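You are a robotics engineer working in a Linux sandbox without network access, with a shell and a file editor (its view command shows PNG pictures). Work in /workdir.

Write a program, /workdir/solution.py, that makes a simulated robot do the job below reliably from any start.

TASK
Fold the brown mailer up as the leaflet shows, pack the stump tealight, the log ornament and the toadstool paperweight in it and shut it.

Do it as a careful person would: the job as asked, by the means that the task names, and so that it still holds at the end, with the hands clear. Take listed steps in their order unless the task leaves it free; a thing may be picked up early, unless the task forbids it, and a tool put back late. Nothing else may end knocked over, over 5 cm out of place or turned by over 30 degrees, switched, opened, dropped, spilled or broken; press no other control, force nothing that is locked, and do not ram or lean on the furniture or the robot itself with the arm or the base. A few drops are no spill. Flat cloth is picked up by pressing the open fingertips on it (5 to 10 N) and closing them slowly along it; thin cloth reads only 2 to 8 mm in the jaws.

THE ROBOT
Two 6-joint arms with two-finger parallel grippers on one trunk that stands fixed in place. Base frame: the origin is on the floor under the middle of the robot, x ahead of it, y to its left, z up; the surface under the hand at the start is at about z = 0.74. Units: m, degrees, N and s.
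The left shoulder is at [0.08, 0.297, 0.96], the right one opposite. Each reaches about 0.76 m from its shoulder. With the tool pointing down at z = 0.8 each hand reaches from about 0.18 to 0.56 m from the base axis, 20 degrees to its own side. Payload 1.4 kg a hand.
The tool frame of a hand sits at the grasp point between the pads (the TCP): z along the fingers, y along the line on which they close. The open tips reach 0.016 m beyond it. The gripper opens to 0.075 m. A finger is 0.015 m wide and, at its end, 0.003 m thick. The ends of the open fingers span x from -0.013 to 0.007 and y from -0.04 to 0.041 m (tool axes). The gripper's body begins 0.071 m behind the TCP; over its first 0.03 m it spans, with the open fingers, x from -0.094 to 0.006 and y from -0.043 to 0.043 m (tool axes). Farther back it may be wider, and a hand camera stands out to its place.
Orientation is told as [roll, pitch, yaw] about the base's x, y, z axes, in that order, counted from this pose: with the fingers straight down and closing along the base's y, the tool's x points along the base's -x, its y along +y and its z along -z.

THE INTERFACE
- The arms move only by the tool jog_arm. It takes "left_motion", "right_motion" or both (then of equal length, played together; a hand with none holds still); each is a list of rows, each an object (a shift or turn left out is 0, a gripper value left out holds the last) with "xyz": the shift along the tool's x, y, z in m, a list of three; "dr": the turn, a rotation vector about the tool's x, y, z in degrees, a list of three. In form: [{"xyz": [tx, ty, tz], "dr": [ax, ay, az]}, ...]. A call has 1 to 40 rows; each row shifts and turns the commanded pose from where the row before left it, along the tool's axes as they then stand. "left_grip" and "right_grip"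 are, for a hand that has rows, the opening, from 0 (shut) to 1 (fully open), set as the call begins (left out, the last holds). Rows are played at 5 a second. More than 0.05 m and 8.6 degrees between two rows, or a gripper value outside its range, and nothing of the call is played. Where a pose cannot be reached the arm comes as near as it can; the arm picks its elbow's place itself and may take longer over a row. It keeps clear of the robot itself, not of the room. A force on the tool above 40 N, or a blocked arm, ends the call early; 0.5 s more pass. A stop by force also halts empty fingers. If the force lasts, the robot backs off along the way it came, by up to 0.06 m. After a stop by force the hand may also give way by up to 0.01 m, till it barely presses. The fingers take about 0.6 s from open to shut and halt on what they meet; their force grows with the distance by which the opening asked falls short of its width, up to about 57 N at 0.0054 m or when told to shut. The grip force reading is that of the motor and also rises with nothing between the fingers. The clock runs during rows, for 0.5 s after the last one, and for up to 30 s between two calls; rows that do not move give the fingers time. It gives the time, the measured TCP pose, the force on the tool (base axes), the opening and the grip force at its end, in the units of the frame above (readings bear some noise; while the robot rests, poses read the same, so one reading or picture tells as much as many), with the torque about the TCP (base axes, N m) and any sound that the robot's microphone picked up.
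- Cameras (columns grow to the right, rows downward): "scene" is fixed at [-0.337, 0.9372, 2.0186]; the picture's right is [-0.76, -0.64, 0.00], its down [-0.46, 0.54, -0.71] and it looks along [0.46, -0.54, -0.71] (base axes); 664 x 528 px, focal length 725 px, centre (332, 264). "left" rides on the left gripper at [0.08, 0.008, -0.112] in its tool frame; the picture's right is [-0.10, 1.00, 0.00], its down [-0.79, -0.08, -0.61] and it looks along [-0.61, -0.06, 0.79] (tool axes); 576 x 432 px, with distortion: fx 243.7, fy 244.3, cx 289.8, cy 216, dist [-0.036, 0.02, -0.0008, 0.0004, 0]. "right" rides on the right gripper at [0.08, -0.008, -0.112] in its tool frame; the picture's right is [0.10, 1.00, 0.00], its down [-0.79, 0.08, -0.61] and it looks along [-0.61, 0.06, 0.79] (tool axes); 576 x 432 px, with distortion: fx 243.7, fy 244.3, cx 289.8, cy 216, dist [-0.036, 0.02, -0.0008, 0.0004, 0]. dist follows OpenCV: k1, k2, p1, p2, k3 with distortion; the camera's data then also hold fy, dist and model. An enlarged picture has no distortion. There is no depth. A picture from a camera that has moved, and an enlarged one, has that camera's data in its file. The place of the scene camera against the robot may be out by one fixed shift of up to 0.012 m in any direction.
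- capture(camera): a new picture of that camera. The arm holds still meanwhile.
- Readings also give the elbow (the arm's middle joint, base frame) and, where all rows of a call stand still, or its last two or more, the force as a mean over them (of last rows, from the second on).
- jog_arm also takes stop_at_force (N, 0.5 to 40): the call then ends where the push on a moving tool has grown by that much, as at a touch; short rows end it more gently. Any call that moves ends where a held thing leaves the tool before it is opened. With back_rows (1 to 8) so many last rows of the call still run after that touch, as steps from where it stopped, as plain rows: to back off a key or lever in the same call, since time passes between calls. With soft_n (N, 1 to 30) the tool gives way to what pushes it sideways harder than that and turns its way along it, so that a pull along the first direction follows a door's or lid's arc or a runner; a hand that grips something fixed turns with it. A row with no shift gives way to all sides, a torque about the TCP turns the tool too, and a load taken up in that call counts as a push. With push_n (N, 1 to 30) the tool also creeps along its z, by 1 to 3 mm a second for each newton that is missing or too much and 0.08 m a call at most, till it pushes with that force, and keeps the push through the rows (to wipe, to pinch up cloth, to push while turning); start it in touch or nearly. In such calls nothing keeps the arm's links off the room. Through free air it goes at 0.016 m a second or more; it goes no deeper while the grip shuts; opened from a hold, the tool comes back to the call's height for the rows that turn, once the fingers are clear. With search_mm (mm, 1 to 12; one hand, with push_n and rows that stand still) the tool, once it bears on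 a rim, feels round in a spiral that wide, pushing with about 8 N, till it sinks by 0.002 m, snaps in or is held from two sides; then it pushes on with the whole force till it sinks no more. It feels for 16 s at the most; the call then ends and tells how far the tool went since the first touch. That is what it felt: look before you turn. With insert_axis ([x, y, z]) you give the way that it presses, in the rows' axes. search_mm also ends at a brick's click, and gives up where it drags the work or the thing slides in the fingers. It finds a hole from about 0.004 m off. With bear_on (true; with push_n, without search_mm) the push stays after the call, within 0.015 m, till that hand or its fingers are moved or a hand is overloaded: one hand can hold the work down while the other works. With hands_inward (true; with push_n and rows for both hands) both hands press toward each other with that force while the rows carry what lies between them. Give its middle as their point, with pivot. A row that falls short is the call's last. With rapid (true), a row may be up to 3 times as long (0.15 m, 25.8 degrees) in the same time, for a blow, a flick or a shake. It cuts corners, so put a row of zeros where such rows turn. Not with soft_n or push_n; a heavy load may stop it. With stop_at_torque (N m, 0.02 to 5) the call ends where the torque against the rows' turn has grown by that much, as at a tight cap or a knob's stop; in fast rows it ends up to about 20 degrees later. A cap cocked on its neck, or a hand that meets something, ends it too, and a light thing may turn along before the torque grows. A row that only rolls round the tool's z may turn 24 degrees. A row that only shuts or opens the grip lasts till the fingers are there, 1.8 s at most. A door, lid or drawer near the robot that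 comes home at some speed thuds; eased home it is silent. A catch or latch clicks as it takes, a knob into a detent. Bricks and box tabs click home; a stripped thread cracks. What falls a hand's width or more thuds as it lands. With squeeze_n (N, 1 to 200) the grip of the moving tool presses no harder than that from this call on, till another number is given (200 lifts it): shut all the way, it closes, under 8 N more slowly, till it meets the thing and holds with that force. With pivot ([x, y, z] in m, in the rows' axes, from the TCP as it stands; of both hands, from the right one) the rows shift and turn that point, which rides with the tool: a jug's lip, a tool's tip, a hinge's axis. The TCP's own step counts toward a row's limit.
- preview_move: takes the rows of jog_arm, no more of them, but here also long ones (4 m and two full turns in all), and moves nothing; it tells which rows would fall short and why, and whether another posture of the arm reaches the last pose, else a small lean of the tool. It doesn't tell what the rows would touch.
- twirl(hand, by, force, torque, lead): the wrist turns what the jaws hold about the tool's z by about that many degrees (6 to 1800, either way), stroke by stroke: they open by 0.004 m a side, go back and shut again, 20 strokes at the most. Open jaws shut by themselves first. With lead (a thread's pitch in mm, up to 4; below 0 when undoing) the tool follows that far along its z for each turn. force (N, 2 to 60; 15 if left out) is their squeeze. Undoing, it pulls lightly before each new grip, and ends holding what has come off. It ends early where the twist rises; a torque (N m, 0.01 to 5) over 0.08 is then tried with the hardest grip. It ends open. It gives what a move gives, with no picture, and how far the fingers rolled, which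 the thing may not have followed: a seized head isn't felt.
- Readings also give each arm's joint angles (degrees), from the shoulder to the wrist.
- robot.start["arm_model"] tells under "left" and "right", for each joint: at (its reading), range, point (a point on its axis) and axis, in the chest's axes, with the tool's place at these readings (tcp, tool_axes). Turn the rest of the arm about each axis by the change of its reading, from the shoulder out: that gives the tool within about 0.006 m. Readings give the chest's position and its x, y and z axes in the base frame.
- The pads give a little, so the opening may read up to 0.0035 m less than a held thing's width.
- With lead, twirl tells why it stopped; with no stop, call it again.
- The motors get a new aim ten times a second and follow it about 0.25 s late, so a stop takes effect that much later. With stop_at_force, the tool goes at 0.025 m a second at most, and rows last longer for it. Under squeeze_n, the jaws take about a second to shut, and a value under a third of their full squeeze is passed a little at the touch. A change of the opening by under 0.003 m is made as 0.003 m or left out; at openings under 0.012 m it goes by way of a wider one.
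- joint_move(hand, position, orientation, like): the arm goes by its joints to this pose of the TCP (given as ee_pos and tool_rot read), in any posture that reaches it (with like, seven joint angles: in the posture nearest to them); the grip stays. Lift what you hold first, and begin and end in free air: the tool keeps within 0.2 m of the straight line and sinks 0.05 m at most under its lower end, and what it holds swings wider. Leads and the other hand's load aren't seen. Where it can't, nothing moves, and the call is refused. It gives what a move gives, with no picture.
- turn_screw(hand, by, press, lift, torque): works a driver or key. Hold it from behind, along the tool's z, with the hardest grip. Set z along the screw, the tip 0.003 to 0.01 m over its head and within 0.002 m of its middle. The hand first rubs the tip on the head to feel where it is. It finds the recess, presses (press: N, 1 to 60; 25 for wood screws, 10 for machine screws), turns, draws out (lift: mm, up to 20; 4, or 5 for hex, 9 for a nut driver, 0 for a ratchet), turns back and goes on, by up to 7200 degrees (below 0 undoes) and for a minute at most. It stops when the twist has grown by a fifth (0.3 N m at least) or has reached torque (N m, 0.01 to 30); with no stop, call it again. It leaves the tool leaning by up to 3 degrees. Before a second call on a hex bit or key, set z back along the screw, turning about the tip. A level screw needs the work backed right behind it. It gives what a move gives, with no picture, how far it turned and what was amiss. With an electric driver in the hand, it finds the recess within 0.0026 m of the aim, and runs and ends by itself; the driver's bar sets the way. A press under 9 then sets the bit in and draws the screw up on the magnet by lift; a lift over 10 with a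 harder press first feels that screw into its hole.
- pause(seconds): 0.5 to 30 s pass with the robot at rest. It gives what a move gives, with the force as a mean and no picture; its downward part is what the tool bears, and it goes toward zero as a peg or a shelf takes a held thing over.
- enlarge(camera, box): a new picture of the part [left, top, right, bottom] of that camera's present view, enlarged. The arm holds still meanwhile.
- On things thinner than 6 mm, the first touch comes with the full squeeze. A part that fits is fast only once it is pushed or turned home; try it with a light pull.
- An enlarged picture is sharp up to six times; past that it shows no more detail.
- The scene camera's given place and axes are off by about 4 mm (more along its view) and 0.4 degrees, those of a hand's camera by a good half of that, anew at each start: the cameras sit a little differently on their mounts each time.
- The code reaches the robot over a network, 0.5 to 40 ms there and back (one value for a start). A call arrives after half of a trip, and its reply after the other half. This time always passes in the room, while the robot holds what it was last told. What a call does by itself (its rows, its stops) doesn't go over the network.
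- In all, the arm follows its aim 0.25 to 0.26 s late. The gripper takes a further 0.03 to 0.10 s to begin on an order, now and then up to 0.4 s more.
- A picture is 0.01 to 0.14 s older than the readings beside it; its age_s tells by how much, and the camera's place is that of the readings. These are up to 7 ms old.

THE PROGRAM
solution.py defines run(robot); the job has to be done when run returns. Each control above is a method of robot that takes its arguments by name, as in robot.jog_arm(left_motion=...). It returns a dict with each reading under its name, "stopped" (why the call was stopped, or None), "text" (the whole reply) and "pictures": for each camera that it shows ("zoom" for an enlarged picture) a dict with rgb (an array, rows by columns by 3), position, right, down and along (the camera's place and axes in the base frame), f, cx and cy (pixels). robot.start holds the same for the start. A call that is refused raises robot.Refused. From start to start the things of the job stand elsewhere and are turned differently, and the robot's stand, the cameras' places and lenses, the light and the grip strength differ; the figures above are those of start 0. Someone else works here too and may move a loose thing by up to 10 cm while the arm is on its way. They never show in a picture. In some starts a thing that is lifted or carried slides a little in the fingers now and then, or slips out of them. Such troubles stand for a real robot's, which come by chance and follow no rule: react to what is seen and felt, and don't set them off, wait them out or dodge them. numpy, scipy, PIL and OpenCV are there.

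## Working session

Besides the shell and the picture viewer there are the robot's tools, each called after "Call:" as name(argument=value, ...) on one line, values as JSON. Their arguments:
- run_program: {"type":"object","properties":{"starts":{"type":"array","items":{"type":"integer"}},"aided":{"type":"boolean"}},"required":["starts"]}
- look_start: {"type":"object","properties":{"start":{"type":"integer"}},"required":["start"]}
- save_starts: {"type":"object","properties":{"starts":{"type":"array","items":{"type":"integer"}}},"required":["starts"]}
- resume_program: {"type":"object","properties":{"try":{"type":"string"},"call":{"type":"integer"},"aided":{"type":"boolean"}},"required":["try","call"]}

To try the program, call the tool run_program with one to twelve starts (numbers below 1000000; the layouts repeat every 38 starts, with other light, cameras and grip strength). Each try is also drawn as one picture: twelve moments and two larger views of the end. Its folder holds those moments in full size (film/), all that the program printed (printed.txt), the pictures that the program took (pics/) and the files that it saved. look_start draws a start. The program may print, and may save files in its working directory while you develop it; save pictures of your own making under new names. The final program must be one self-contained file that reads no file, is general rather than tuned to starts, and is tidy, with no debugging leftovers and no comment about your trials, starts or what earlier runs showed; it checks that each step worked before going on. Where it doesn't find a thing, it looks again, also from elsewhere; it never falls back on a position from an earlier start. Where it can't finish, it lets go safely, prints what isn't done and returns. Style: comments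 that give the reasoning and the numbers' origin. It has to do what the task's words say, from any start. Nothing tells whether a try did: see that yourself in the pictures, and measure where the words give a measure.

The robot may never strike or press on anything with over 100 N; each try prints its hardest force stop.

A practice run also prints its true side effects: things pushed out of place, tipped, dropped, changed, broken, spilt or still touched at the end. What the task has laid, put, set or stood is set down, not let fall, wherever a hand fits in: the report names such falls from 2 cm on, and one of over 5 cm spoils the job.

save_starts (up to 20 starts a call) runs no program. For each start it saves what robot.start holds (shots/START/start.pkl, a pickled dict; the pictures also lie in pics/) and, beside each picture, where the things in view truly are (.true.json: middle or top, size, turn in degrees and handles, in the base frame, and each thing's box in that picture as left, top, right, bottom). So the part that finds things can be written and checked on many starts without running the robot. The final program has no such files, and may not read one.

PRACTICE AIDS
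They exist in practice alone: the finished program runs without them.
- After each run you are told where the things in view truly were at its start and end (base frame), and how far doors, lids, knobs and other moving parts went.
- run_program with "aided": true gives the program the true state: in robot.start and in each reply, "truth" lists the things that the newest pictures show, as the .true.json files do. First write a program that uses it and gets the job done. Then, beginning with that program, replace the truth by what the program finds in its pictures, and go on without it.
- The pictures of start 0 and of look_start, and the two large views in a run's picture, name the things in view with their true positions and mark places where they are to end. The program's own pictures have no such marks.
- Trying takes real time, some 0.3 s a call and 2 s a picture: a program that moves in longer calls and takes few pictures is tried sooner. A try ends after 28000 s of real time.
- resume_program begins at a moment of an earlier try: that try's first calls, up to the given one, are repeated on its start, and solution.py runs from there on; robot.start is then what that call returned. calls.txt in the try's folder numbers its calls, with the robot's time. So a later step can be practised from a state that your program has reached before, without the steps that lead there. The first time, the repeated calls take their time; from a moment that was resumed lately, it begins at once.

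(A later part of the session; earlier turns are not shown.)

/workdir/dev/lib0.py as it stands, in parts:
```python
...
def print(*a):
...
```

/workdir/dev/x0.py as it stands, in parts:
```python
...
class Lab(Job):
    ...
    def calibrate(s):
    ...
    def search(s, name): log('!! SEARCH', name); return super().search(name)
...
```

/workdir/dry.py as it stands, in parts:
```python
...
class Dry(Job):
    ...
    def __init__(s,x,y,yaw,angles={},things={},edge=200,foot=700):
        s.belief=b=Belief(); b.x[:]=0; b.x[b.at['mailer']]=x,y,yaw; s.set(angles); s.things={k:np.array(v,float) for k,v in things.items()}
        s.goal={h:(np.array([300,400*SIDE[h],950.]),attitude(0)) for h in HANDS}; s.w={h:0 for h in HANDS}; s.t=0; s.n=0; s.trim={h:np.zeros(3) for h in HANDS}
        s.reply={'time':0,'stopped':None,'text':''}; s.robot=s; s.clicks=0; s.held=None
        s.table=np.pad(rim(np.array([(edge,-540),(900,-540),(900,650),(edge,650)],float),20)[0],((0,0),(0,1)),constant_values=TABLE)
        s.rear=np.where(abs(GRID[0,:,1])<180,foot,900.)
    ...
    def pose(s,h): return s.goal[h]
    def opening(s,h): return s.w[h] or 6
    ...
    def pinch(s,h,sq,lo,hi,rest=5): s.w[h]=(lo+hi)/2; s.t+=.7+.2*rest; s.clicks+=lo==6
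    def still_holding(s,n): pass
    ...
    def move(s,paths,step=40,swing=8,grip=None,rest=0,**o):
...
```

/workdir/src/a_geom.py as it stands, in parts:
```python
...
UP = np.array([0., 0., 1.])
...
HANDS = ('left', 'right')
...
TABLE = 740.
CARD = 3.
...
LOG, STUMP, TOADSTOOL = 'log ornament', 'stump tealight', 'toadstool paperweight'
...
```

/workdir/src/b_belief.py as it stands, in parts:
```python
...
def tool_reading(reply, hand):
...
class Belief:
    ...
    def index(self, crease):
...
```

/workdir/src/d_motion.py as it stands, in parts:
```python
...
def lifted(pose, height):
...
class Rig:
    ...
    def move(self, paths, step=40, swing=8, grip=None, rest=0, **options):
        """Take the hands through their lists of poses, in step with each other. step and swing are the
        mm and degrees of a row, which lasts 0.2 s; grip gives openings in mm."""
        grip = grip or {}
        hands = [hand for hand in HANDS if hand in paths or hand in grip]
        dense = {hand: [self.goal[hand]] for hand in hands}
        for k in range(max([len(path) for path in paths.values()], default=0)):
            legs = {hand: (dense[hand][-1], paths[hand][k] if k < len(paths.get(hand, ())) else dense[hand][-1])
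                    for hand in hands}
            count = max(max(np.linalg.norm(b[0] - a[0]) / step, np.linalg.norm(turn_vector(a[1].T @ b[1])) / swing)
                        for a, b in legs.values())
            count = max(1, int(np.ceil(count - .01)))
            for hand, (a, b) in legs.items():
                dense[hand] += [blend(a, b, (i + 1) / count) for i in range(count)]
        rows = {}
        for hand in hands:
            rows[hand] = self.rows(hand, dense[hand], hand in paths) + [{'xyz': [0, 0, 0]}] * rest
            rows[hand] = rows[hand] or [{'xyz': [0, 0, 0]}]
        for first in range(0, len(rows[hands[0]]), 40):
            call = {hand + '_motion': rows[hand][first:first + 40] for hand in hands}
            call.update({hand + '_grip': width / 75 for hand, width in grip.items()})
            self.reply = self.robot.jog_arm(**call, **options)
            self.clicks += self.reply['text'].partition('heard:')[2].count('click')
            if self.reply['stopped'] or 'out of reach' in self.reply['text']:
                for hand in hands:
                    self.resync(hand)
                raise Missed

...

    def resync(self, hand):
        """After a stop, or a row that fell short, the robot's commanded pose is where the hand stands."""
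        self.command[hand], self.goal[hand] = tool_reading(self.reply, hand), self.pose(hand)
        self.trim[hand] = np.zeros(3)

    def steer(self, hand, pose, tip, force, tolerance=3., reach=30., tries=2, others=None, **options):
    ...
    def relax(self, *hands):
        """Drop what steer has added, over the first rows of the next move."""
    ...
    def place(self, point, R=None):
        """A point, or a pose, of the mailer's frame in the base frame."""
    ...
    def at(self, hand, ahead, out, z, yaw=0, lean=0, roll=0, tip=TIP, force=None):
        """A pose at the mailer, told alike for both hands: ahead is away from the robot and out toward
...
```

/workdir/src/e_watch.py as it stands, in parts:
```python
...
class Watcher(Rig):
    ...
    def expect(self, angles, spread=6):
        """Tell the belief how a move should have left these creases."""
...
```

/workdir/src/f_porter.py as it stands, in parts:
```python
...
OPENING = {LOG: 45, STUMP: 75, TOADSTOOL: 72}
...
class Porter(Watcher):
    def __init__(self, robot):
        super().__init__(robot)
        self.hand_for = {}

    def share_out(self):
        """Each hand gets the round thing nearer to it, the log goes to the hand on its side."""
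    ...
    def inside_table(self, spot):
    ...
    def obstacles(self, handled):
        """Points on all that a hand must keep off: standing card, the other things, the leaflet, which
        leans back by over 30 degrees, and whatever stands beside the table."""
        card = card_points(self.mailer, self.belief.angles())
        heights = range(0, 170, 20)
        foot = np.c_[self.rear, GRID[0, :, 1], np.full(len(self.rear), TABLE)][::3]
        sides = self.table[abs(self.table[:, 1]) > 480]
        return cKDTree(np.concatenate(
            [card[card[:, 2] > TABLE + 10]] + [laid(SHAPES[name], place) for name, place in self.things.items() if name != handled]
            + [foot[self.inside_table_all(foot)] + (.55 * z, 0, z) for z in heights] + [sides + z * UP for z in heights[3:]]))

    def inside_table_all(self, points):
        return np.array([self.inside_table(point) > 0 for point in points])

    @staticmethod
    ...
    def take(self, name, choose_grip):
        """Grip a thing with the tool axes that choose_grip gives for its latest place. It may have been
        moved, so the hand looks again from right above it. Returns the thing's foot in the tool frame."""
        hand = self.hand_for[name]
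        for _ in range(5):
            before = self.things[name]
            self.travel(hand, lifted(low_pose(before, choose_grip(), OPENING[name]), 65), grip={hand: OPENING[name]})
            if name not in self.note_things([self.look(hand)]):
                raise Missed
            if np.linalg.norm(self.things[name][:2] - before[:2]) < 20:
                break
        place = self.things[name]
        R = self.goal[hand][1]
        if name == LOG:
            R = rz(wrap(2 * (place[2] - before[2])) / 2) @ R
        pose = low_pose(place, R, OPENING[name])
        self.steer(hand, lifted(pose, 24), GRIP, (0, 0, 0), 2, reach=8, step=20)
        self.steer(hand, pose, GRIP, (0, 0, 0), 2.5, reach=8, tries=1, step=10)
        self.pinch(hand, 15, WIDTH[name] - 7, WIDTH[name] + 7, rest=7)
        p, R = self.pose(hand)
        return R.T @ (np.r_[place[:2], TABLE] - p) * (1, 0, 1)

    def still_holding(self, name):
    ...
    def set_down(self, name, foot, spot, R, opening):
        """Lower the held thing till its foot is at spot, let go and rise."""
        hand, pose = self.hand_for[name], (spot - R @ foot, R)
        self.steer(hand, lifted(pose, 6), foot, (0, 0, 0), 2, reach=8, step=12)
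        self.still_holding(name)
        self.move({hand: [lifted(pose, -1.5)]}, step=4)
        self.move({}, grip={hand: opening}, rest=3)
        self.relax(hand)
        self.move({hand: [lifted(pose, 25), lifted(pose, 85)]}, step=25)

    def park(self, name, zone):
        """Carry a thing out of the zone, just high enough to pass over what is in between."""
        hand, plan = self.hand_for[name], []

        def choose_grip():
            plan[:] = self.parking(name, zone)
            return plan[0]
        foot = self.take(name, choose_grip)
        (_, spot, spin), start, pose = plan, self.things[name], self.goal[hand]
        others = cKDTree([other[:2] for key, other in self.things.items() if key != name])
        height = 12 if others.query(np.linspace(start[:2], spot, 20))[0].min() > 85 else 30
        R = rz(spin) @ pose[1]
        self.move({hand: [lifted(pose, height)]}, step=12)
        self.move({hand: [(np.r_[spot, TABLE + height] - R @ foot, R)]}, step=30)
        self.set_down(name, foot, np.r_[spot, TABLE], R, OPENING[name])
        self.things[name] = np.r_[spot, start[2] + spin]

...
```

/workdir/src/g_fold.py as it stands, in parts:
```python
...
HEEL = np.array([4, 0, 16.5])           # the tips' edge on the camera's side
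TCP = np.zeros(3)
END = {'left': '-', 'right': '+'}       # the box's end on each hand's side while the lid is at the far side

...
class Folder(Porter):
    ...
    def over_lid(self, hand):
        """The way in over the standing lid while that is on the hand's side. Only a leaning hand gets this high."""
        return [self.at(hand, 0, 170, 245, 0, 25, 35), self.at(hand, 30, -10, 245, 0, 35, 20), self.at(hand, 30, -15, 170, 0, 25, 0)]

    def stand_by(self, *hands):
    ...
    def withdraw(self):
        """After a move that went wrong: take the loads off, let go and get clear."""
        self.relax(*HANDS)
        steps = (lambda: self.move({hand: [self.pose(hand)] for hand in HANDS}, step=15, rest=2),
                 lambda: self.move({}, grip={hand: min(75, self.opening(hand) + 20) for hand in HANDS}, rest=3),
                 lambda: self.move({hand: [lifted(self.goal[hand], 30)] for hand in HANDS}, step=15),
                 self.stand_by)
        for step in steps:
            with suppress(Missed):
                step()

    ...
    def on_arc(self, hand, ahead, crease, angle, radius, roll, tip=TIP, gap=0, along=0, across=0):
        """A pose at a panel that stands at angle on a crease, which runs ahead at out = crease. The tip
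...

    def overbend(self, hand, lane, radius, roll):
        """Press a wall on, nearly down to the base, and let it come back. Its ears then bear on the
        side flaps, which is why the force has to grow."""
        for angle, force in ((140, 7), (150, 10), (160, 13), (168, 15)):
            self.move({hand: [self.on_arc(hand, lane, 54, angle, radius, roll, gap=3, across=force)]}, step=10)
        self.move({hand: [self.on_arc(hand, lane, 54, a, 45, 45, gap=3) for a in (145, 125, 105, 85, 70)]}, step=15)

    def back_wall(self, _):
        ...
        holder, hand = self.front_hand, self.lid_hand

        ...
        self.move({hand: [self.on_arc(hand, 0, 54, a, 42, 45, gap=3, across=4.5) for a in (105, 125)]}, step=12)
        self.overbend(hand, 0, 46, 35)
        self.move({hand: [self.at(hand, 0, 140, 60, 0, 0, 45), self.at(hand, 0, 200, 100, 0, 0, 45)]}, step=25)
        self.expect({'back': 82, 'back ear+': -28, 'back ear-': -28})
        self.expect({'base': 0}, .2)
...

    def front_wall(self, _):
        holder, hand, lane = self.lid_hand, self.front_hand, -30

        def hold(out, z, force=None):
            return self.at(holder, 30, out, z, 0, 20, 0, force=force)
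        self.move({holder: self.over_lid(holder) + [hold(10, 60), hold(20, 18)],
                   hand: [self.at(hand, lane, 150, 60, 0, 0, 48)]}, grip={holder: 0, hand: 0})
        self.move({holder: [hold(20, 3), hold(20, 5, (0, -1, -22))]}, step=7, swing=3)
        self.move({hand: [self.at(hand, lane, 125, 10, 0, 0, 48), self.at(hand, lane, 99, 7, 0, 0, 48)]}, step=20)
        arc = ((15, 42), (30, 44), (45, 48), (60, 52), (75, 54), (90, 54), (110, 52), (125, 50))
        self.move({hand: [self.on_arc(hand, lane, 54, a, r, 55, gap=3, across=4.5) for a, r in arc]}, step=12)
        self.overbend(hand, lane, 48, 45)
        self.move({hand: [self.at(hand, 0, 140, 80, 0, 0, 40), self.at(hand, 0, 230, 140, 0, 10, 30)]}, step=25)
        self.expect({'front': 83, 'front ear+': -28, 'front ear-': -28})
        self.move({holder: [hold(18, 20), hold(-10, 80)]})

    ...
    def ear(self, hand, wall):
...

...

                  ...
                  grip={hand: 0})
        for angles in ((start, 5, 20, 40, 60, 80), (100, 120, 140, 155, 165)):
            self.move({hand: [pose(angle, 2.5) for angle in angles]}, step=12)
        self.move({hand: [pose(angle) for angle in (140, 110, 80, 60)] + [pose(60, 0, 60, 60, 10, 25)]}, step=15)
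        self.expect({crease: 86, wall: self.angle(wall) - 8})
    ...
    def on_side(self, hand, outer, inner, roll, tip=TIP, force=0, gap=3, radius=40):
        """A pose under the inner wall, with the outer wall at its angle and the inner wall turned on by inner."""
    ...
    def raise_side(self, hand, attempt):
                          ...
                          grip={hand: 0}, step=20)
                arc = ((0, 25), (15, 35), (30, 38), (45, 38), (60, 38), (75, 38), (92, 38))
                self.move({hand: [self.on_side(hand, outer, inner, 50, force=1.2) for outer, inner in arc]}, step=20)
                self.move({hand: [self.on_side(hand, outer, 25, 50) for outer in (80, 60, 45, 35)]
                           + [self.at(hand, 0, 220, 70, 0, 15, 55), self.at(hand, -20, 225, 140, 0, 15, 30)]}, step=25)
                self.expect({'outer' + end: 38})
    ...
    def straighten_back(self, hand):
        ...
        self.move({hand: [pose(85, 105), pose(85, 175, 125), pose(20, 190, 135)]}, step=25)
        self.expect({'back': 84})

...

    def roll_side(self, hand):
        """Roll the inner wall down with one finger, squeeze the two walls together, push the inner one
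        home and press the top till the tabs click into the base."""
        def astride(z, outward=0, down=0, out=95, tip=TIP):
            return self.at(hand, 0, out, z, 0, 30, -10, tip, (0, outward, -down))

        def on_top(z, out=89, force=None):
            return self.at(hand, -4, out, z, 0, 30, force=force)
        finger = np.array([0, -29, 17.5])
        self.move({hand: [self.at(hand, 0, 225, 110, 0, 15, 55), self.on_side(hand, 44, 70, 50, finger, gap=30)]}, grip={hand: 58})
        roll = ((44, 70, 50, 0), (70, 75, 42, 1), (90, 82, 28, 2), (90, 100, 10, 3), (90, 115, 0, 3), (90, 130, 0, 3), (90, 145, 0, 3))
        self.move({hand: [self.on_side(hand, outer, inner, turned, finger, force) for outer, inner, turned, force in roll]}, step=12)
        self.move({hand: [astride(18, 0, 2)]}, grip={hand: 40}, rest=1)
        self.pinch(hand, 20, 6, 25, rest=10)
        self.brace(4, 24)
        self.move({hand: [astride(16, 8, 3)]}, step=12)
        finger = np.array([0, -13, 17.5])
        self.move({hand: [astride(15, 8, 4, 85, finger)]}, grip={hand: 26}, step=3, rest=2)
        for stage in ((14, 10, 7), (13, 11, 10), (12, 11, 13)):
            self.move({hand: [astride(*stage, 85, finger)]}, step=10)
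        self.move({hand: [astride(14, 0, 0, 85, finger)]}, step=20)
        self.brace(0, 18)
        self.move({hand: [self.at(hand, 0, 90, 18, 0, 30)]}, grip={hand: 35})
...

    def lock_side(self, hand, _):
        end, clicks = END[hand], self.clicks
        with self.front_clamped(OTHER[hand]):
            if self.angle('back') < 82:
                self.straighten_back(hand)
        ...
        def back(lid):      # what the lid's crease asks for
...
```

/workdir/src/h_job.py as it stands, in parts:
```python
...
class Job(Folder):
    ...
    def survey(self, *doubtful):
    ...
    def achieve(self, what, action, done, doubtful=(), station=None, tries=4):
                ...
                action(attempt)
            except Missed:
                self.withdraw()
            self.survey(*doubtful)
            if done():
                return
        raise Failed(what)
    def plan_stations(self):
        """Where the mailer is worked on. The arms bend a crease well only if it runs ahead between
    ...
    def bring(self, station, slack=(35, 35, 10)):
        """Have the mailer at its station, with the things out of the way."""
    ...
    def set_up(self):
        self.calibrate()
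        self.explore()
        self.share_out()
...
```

```bash
cd /workdir
python3 - <<'E'
import re
def sub(f,a,b):
    t=open(f).read(); assert t.count(a)==1,(f,a,t.count(a)); open(f,'w').write(t.replace(a,b))
D='src/d_motion.py'
sub(D,"""                for hand in hands:
                    self.resync(hand)
                raise Missed
""","""                self.settle()
                raise Missed
""")
sub(D,'''    def resync(self, hand):
        """After a stop, or a row that fell short, the robot's commanded pose is where the hand stands."""
        self.command[hand], self.goal[hand] = tool_reading(self.reply, hand), self.pose(hand)
        self.trim[hand] = np.zeros(3)
''','''    def settle(self):
        """Command both hands to where they stand. That takes their loads off, and after a stop it is
        the only way to know the commanded poses again, from which all rows count."""
        for hand in HANDS:
            self.command[hand], self.goal[hand] = tool_reading(self.reply, hand), self.pose(hand)
            self.relax(hand)
            with suppress(self.robot.Refused):
                self.reply = self.robot.joint_move(hand=hand, position=list(self.reply[hand + '_ee_pos']),
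                                                   orientation=list(self.reply[hand + '_tool_rot']))
''')
G='src/g_fold.py'
sub(G,'''        self.relax(*HANDS)
        steps = (lambda: self.move({hand: [self.pose(hand)] for hand in HANDS}, step=15, rest=2),
                 lambda: self.move({}, grip={hand: min(75, self.opening(hand) + 20) for hand in HANDS}, rest=3),
                 lambda: self.move({hand: [lifted(self.goal[hand], 30)] for hand in HANDS}, step=15),
                 self.stand_by)
''','''        steps = (self.settle,
                 lambda: self.move({}, grip={hand: min(75, self.opening(hand) + 20) for hand in HANDS}, rest=3),
                 lambda: self.move({hand: [(p - 30 * R[:, 2], R)] for hand, (p, R) in self.goal.items()}, step=15),
                 self.stand_by, self.settle)
''')
sub(G,'''        return [self.at(hand, 0, 170, 245, 0, 25, 35), self.at(hand, 30, -10, 245, 0, 35, 20), self.at(hand, 30, -15, 170, 0, 25, 0)]
''','''        return [self.at(hand, 0, 190, 245, 0, 25, 35), self.at(hand, 20, -25, 245, 0, 35, 20), self.at(hand, 10, -30, 170, -10, 25, 0)]
''')
sub(G,'''    def overbend(self, hand, lane, radius, roll):
        """Press a wall on, nearly down to the base, and let it come back. Its ears then bear on the
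        side flaps, which is why the force has to grow."""
        for angle, force in ((140, 7), (150, 10), (160, 13), (168, 15)):
            self.move({hand: [self.on_arc(hand, lane, 54, angle, radius, roll, gap=3, across=force)]}, step=10)
''','''    def overbend(self, hand, lane, radius, roll, far_enough):
        """Press a wall on, nearly down to the base, and let it come back. From 135 degrees on its ears
        bear on the side flaps and bend back, which is why the force has to grow."""
        for force in (7, 10, 13, 15, 17, 19, 21, 23):
            self.move({hand: [self.on_arc(hand, lane, 54, min(117 + 3.3 * force, 168), radius, roll, gap=3, across=force)]}, step=10)
            _, out, z = self.spot(hand)
            if np.degrees(np.arctan2(z - CARD / 2, out - 54)) > far_enough:
                break
''')
sub(G,"self.overbend(hand, 0, 46, 35)","self.overbend(hand, 0, 46, 35, 155.5)")
sub(G,"self.expect({'back': 82, 'back ear+': -28, 'back ear-': -28})","self.expect({'back': 88, 'back ear+': -35, 'back ear-': -35})")
sub(G,'''        holder, hand, lane = self.lid_hand, self.front_hand, -30

        def hold(out, z, force=None):
            return self.at(holder, 30, out, z, 0, 20, 0, force=force)
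        self.move({holder: self.over_lid(holder) + [hold(10, 60), hold(20, 18)],
                   hand: [self.at(hand, lane, 150, 60, 0, 0, 48)]}, grip={holder: 0, hand: 0})
        self.move({holder: [hold(20, 3), hold(20, 5, (0, -1, -22))]}, step=7, swing=3)
''','''        holder, hand, lane = self.lid_hand, self.front_hand, 60      # the hands pass each other

        def hold(out, z, force=None):
            return self.at(holder, -10, out, z, -25, 22, 0, force=force)
        self.move({holder: self.over_lid(holder) + [hold(-25, 35), hold(24, 18)],
                   hand: [self.at(hand, lane, 150, 60, 0, 0, 48)]}, grip={holder: 0, hand: 0})
        self.move({holder: [hold(24, 3), hold(24, 5, (0, -1, -22))]}, step=7, swing=3)
''')
sub(G,"self.overbend(hand, lane, 48, 45)","self.overbend(hand, lane, 48, 52, 149)")
sub(G,"self.move({hand: [self.at(hand, 0, 140, 80, 0, 0, 40), self.at(hand, 0, 230, 140, 0, 10, 30)]}, step=25)","self.move({hand: [self.at(hand, lane, 140, 80, 0, 0, 40), self.at(hand, 0, 230, 140, 0, 10, 30)]}, step=25)")
sub(G,"self.move({holder: [hold(18, 20), hold(-10, 80)]})","self.move({holder: [hold(22, 20), hold(-15, 80)]})")
sub(G,'''        for angles in ((start, 5, 20, 40, 60, 80), (100, 120, 140, 155, 165)):
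            self.move({hand: [pose(angle, 2.5) for angle in angles]}, step=12)
''','''        self.move({hand: [pose(angle, 2.5) for angle in (start, 5, 20, 40, 60, 80)]}, step=12)
        # The back wall gives way by more than the front one, as its lid pulls it outward.
        self.move({hand: [pose(angle, 2.5) for angle in (100, 120, 140, 155, 165)] + [pose(172, 4)] * (sign > 0)}, step=12)
''')
sub(G,'''                arc = ((0, 25), (15, 35), (30, 38), (45, 38), (60, 38), (75, 38), (92, 38))
                self.move({hand: [self.on_side(hand, outer, inner, 50, force=1.2) for outer, inner in arc]}, step=20)
                self.move({hand: [self.on_side(hand, outer, 25, 50) for outer in (80, 60, 45, 35)]
''','''                arc = ((0, 25, 38), (4, 45, 27), (15, 55, 25), (30, 55, 25), (45, 55, 25), (60, 55, 25), (75, 52, 25), (92, 48, 25))
                self.move({hand: [self.on_side(hand, outer, inner, 50, force=1.5, radius=radius) for outer, inner, radius in arc]}, step=15)
                self.move({hand: [self.on_side(hand, outer, 25, 50, radius=30) for outer in (80, 60, 45, 35)]
''')
sub(G,"self.expect({'back': 84})","self.expect({'back': 87})")
sub(G,"if self.angle('back') < 82:","if self.angle('back') < 85:")
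t=open(G).read(); a=t.index('    def roll_side'); b=t.index('    def lock_side')
t=t[:a]+'''    def roll_side(self, hand):
        """Roll the inner wall down with one finger and squeeze it against the outer one. Its tabs then ride
        on the base; the hand leans so far that the bar behind its fingers can press them into their slots."""
        def astride(z, down=0):
            return self.at(hand, -39, 87, z, 0, 52, -10, BAR, (0, 0, -down))
        finger, clicks = np.array([0, -29, 17.5]), self.clicks
        self.move({hand: [self.at(hand, 0, 225, 110, 0, 15, 55), self.on_side(hand, 44, 70, 50, finger, gap=30)]}, grip={hand: 58})
        roll = ((44, 70, 50, 0), (70, 75, 42, 1), (90, 82, 28, 2), (90, 100, 10, 3), (90, 115, 0, 3), (90, 130, 0, 3), (90, 145, 0, 3))
        self.move({hand: [self.on_side(hand, outer, inner, turned, finger, force) for outer, inner, turned, force in roll]}, step=12)
        self.move({hand: [astride(73), astride(63)]}, grip={hand: 40}, step=12)
        self.move({hand: [astride(63, 8)]}, step=12)
        self.pinch(hand, 25, 6, 25, rest=10)
        for squeeze, down in ((15, 22), (8, 28)):
            self.move({hand: [astride(62, down)]}, grip={hand: 0}, step=10, rest=2, squeeze_n=squeeze)
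            if self.clicks > clicks:
                break
        self.move({hand: [astride(63, 6)]}, step=15)
        self.move({}, grip={hand: 30}, rest=2)
        self.move({hand: [astride(63, 20)]}, step=12)
        self.move({hand: [astride(66), astride(135), self.at(hand, -40, 190, 140, 30, 20, 10)]}, step=25)

'''+t[b:]
t=t.replace("TCP = np.zeros(3)\n","BAR = np.array([6, 0, -67.5])           # where the fingers' carrier bridges the gap between them\nTCP = np.zeros(3)\n")
open(G,'w').write(t)
P='src/f_porter.py'
sub(P,"self.hand_for = {}\n","self.hand_for = {}\n        self.taken = None\n")
sub(P,"""        return R.T @ (np.r_[place[:2], TABLE] - p) * (1, 0, 1)
""","""        foot = R.T @ (np.r_[place[:2], TABLE] - p) * (1, 0, 1)
        self.taken = foot, np.r_[place[:2], TABLE], R
        return foot
""")
sub(P,"""        self.move({}, grip={hand: opening}, rest=3)
        self.relax(hand)
""","""        self.move({}, grip={hand: opening}, rest=3)
        self.taken = None
        self.relax(hand)
""")
sub(P,"""    def park(self, name, zone):""",'''    def put_back(self, name):
        """Return a thing that is still in the hand to where it was taken from."""
        taken, self.taken, hand = self.taken, None, self.hand_for[name]
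        if taken is not None:
            self.still_holding(name)
            foot, spot, R = taken
            ahead, out, z = self.spot(hand, foot)
            height = max(z, 80 if max(abs(ahead), abs(out)) < 130 else 25)
            self.move({hand: [lifted(self.goal[hand], height - z), (spot + height * UP - R @ foot, R)]}, step=25)
            self.set_down(name, *taken, OPENING[name])

    def park(self, name, zone):''')
sub(P,"""            + [foot[self.inside_table_all(foot)] + (.55 * z, 0, z) for z in heights] + [sides + z * UP for z in heights[3:]]))

    def inside_table_all(self, points):
        return np.array([self.inside_table(point) > 0 for point in points])
""","""            + [foot + (.55 * z, 0, z) for z in heights] + [sides + z * UP for z in heights[3:]]))
""")
H='src/h_job.py'
sub(H,"""        except Missed:
            self.withdraw()
            if not self.search(name):""","""        except Missed:
            with suppress(Missed):
                self.put_back(name)
            self.withdraw()
            if not self.search(name):""")
sub(H,"        self.calibrate()\n","        self.settle()\n        self.calibrate()\n")
sub('dry.py',"s.held=None","s.held=s.taken=None")
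E
grep -n "foot = np.c_" -A4 src/f_porter.py; cat > t1.py <<'E'
exec(open('dry.py').read())
s=Dry(400,20,float(sys.argv[1]),things={LOG:(420,380,30),STUMP:(330,330,0),TOADSTOOL:(420,-350,0)},foot=float(sys.argv[2]))
s.share_out(); s.plan_stations(); print(s.first,s.second); s.survey(); s.bring(s.first,(15,20,5))
for st in s.STEPS[1:int(sys.argv[3])]:
    print('==',st,round(s.t)); getattr(s,st)()
print(s.t)
E
python3 t1.py 10 700 5 | grep -v 'crease_top.*plate/inner' | uniq; python3 t1.py -170 590 2 | uniq
```

```text
49:        foot = np.c_[self.rear, GRID[0, :, 1], np.full(len(self.rear), TABLE)][::3]
50-        sides = self.table[abs(self.table[:, 1]) > 480]
51-        return cKDTree(np.concatenate(
52-            [card[card[:, 2] > TABLE + 10]] + [laid(SHAPES[name], place) for name, place in self.things.items() if name != handled]
53-            + [foot + (.55 * z, 0, z) for z in heights] + [sides + z * UP for z in heights[3:]]))
[390. -35.   0.] [420.   0. -90.]
slide_blank:112 chest 15 (r2 cam)
slide_blank:114 chest 15 (r0 cam)
== walls 32
back_wall:205 card 2 (r2 root-/front)
back_wall:206 card -2 (r0 root-/front)
front_wall:222 card -16 (l4 j5/tuck)
front_wall:224 card -16 (l0 j5/tuck)
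front_wall:231 card -14 (l0 j5/tuck)
shift_box:126 joint 2 (l3 J3)
shift_box:129 card -13 (l17 j5/tuck)
== all_ears 130
ear:268 card -1 (l5 root+/wing-)
ear:264 chest 10 (l1 cam)
ear:268 card 2 (l4 root+/front ear-)
ear:264 chest 7 (r1 cam)
== outer_walls 197
base_held:241 card 2 (r0 plate/front ear+)
base_held:241 card 2 (l0 plate/front ear-)
== inner_walls 256
roll_side:364 card -2 (r1 root-/inner+)
roll_side:369 card -2 (r0 root-/front ear+)
roll_side:372 card -2 (r0 root-/front ear+)
roll_side:364 card -2 (l1 root+/inner-)
roll_side:369 card -2 (l0 root+/front ear-)
roll_side:372 card -2 (l0 root+/front ear-)
343.3999999999986
[ 355.   35. -180.] [420.   0. -90.]
== walls 13
back_wall:205 card 2 (l2 root+/front)
back_wall:206 card -2 (l0 root+/front)
front_wall:222 card -18 (r4 j5/tuck)
front_wall:224 card -18 (r0 j5/tuck)
front_wall:231 card -16 (r0 j5/tuck)
shift_box:129 card -13 (r17 j5/tuck)
111.1000000000002
```

```bash
cd /workdir && ls && wc -l src/*.py dev/x0.py && cat build.sh
```

```text
L
LL
LS
__pycache__
build.sh
col.py
dev
dry.py
fit0.py
fit1.py
fit2.py
fit3.py
fits.pkl
geo.py
model.py
mont.py
pics
rect.py
resume.sh
runs
sheet.py
shots
solution.py
src
src_053
start0
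t1.py
t2.py
t3.py
t_find.py
t_probe.py
t_stiff.py
t_table.py
t_things.py
v
vw.py
   245 src/a_geom.py
   119 src/b_belief.py
   365 src/c_vision.py
   198 src/d_motion.py
   124 src/e_watch.py
   199 src/f_porter.py
   494 src/g_fold.py
   162 src/h_job.py
    96 dev/x0.py
  2002 total
#!/bin/bash
# usage: build.sh devfile...   (no argument: the final program)
cd /workdir; cat src/*.py > solution.py; if [ $# -gt 0 ]; then cat dev/x0.py >> solution.py; for f in "$@"; do cat dev/$f.py >> solution.py; done; fi; python3 -m py_compile solution.py
```

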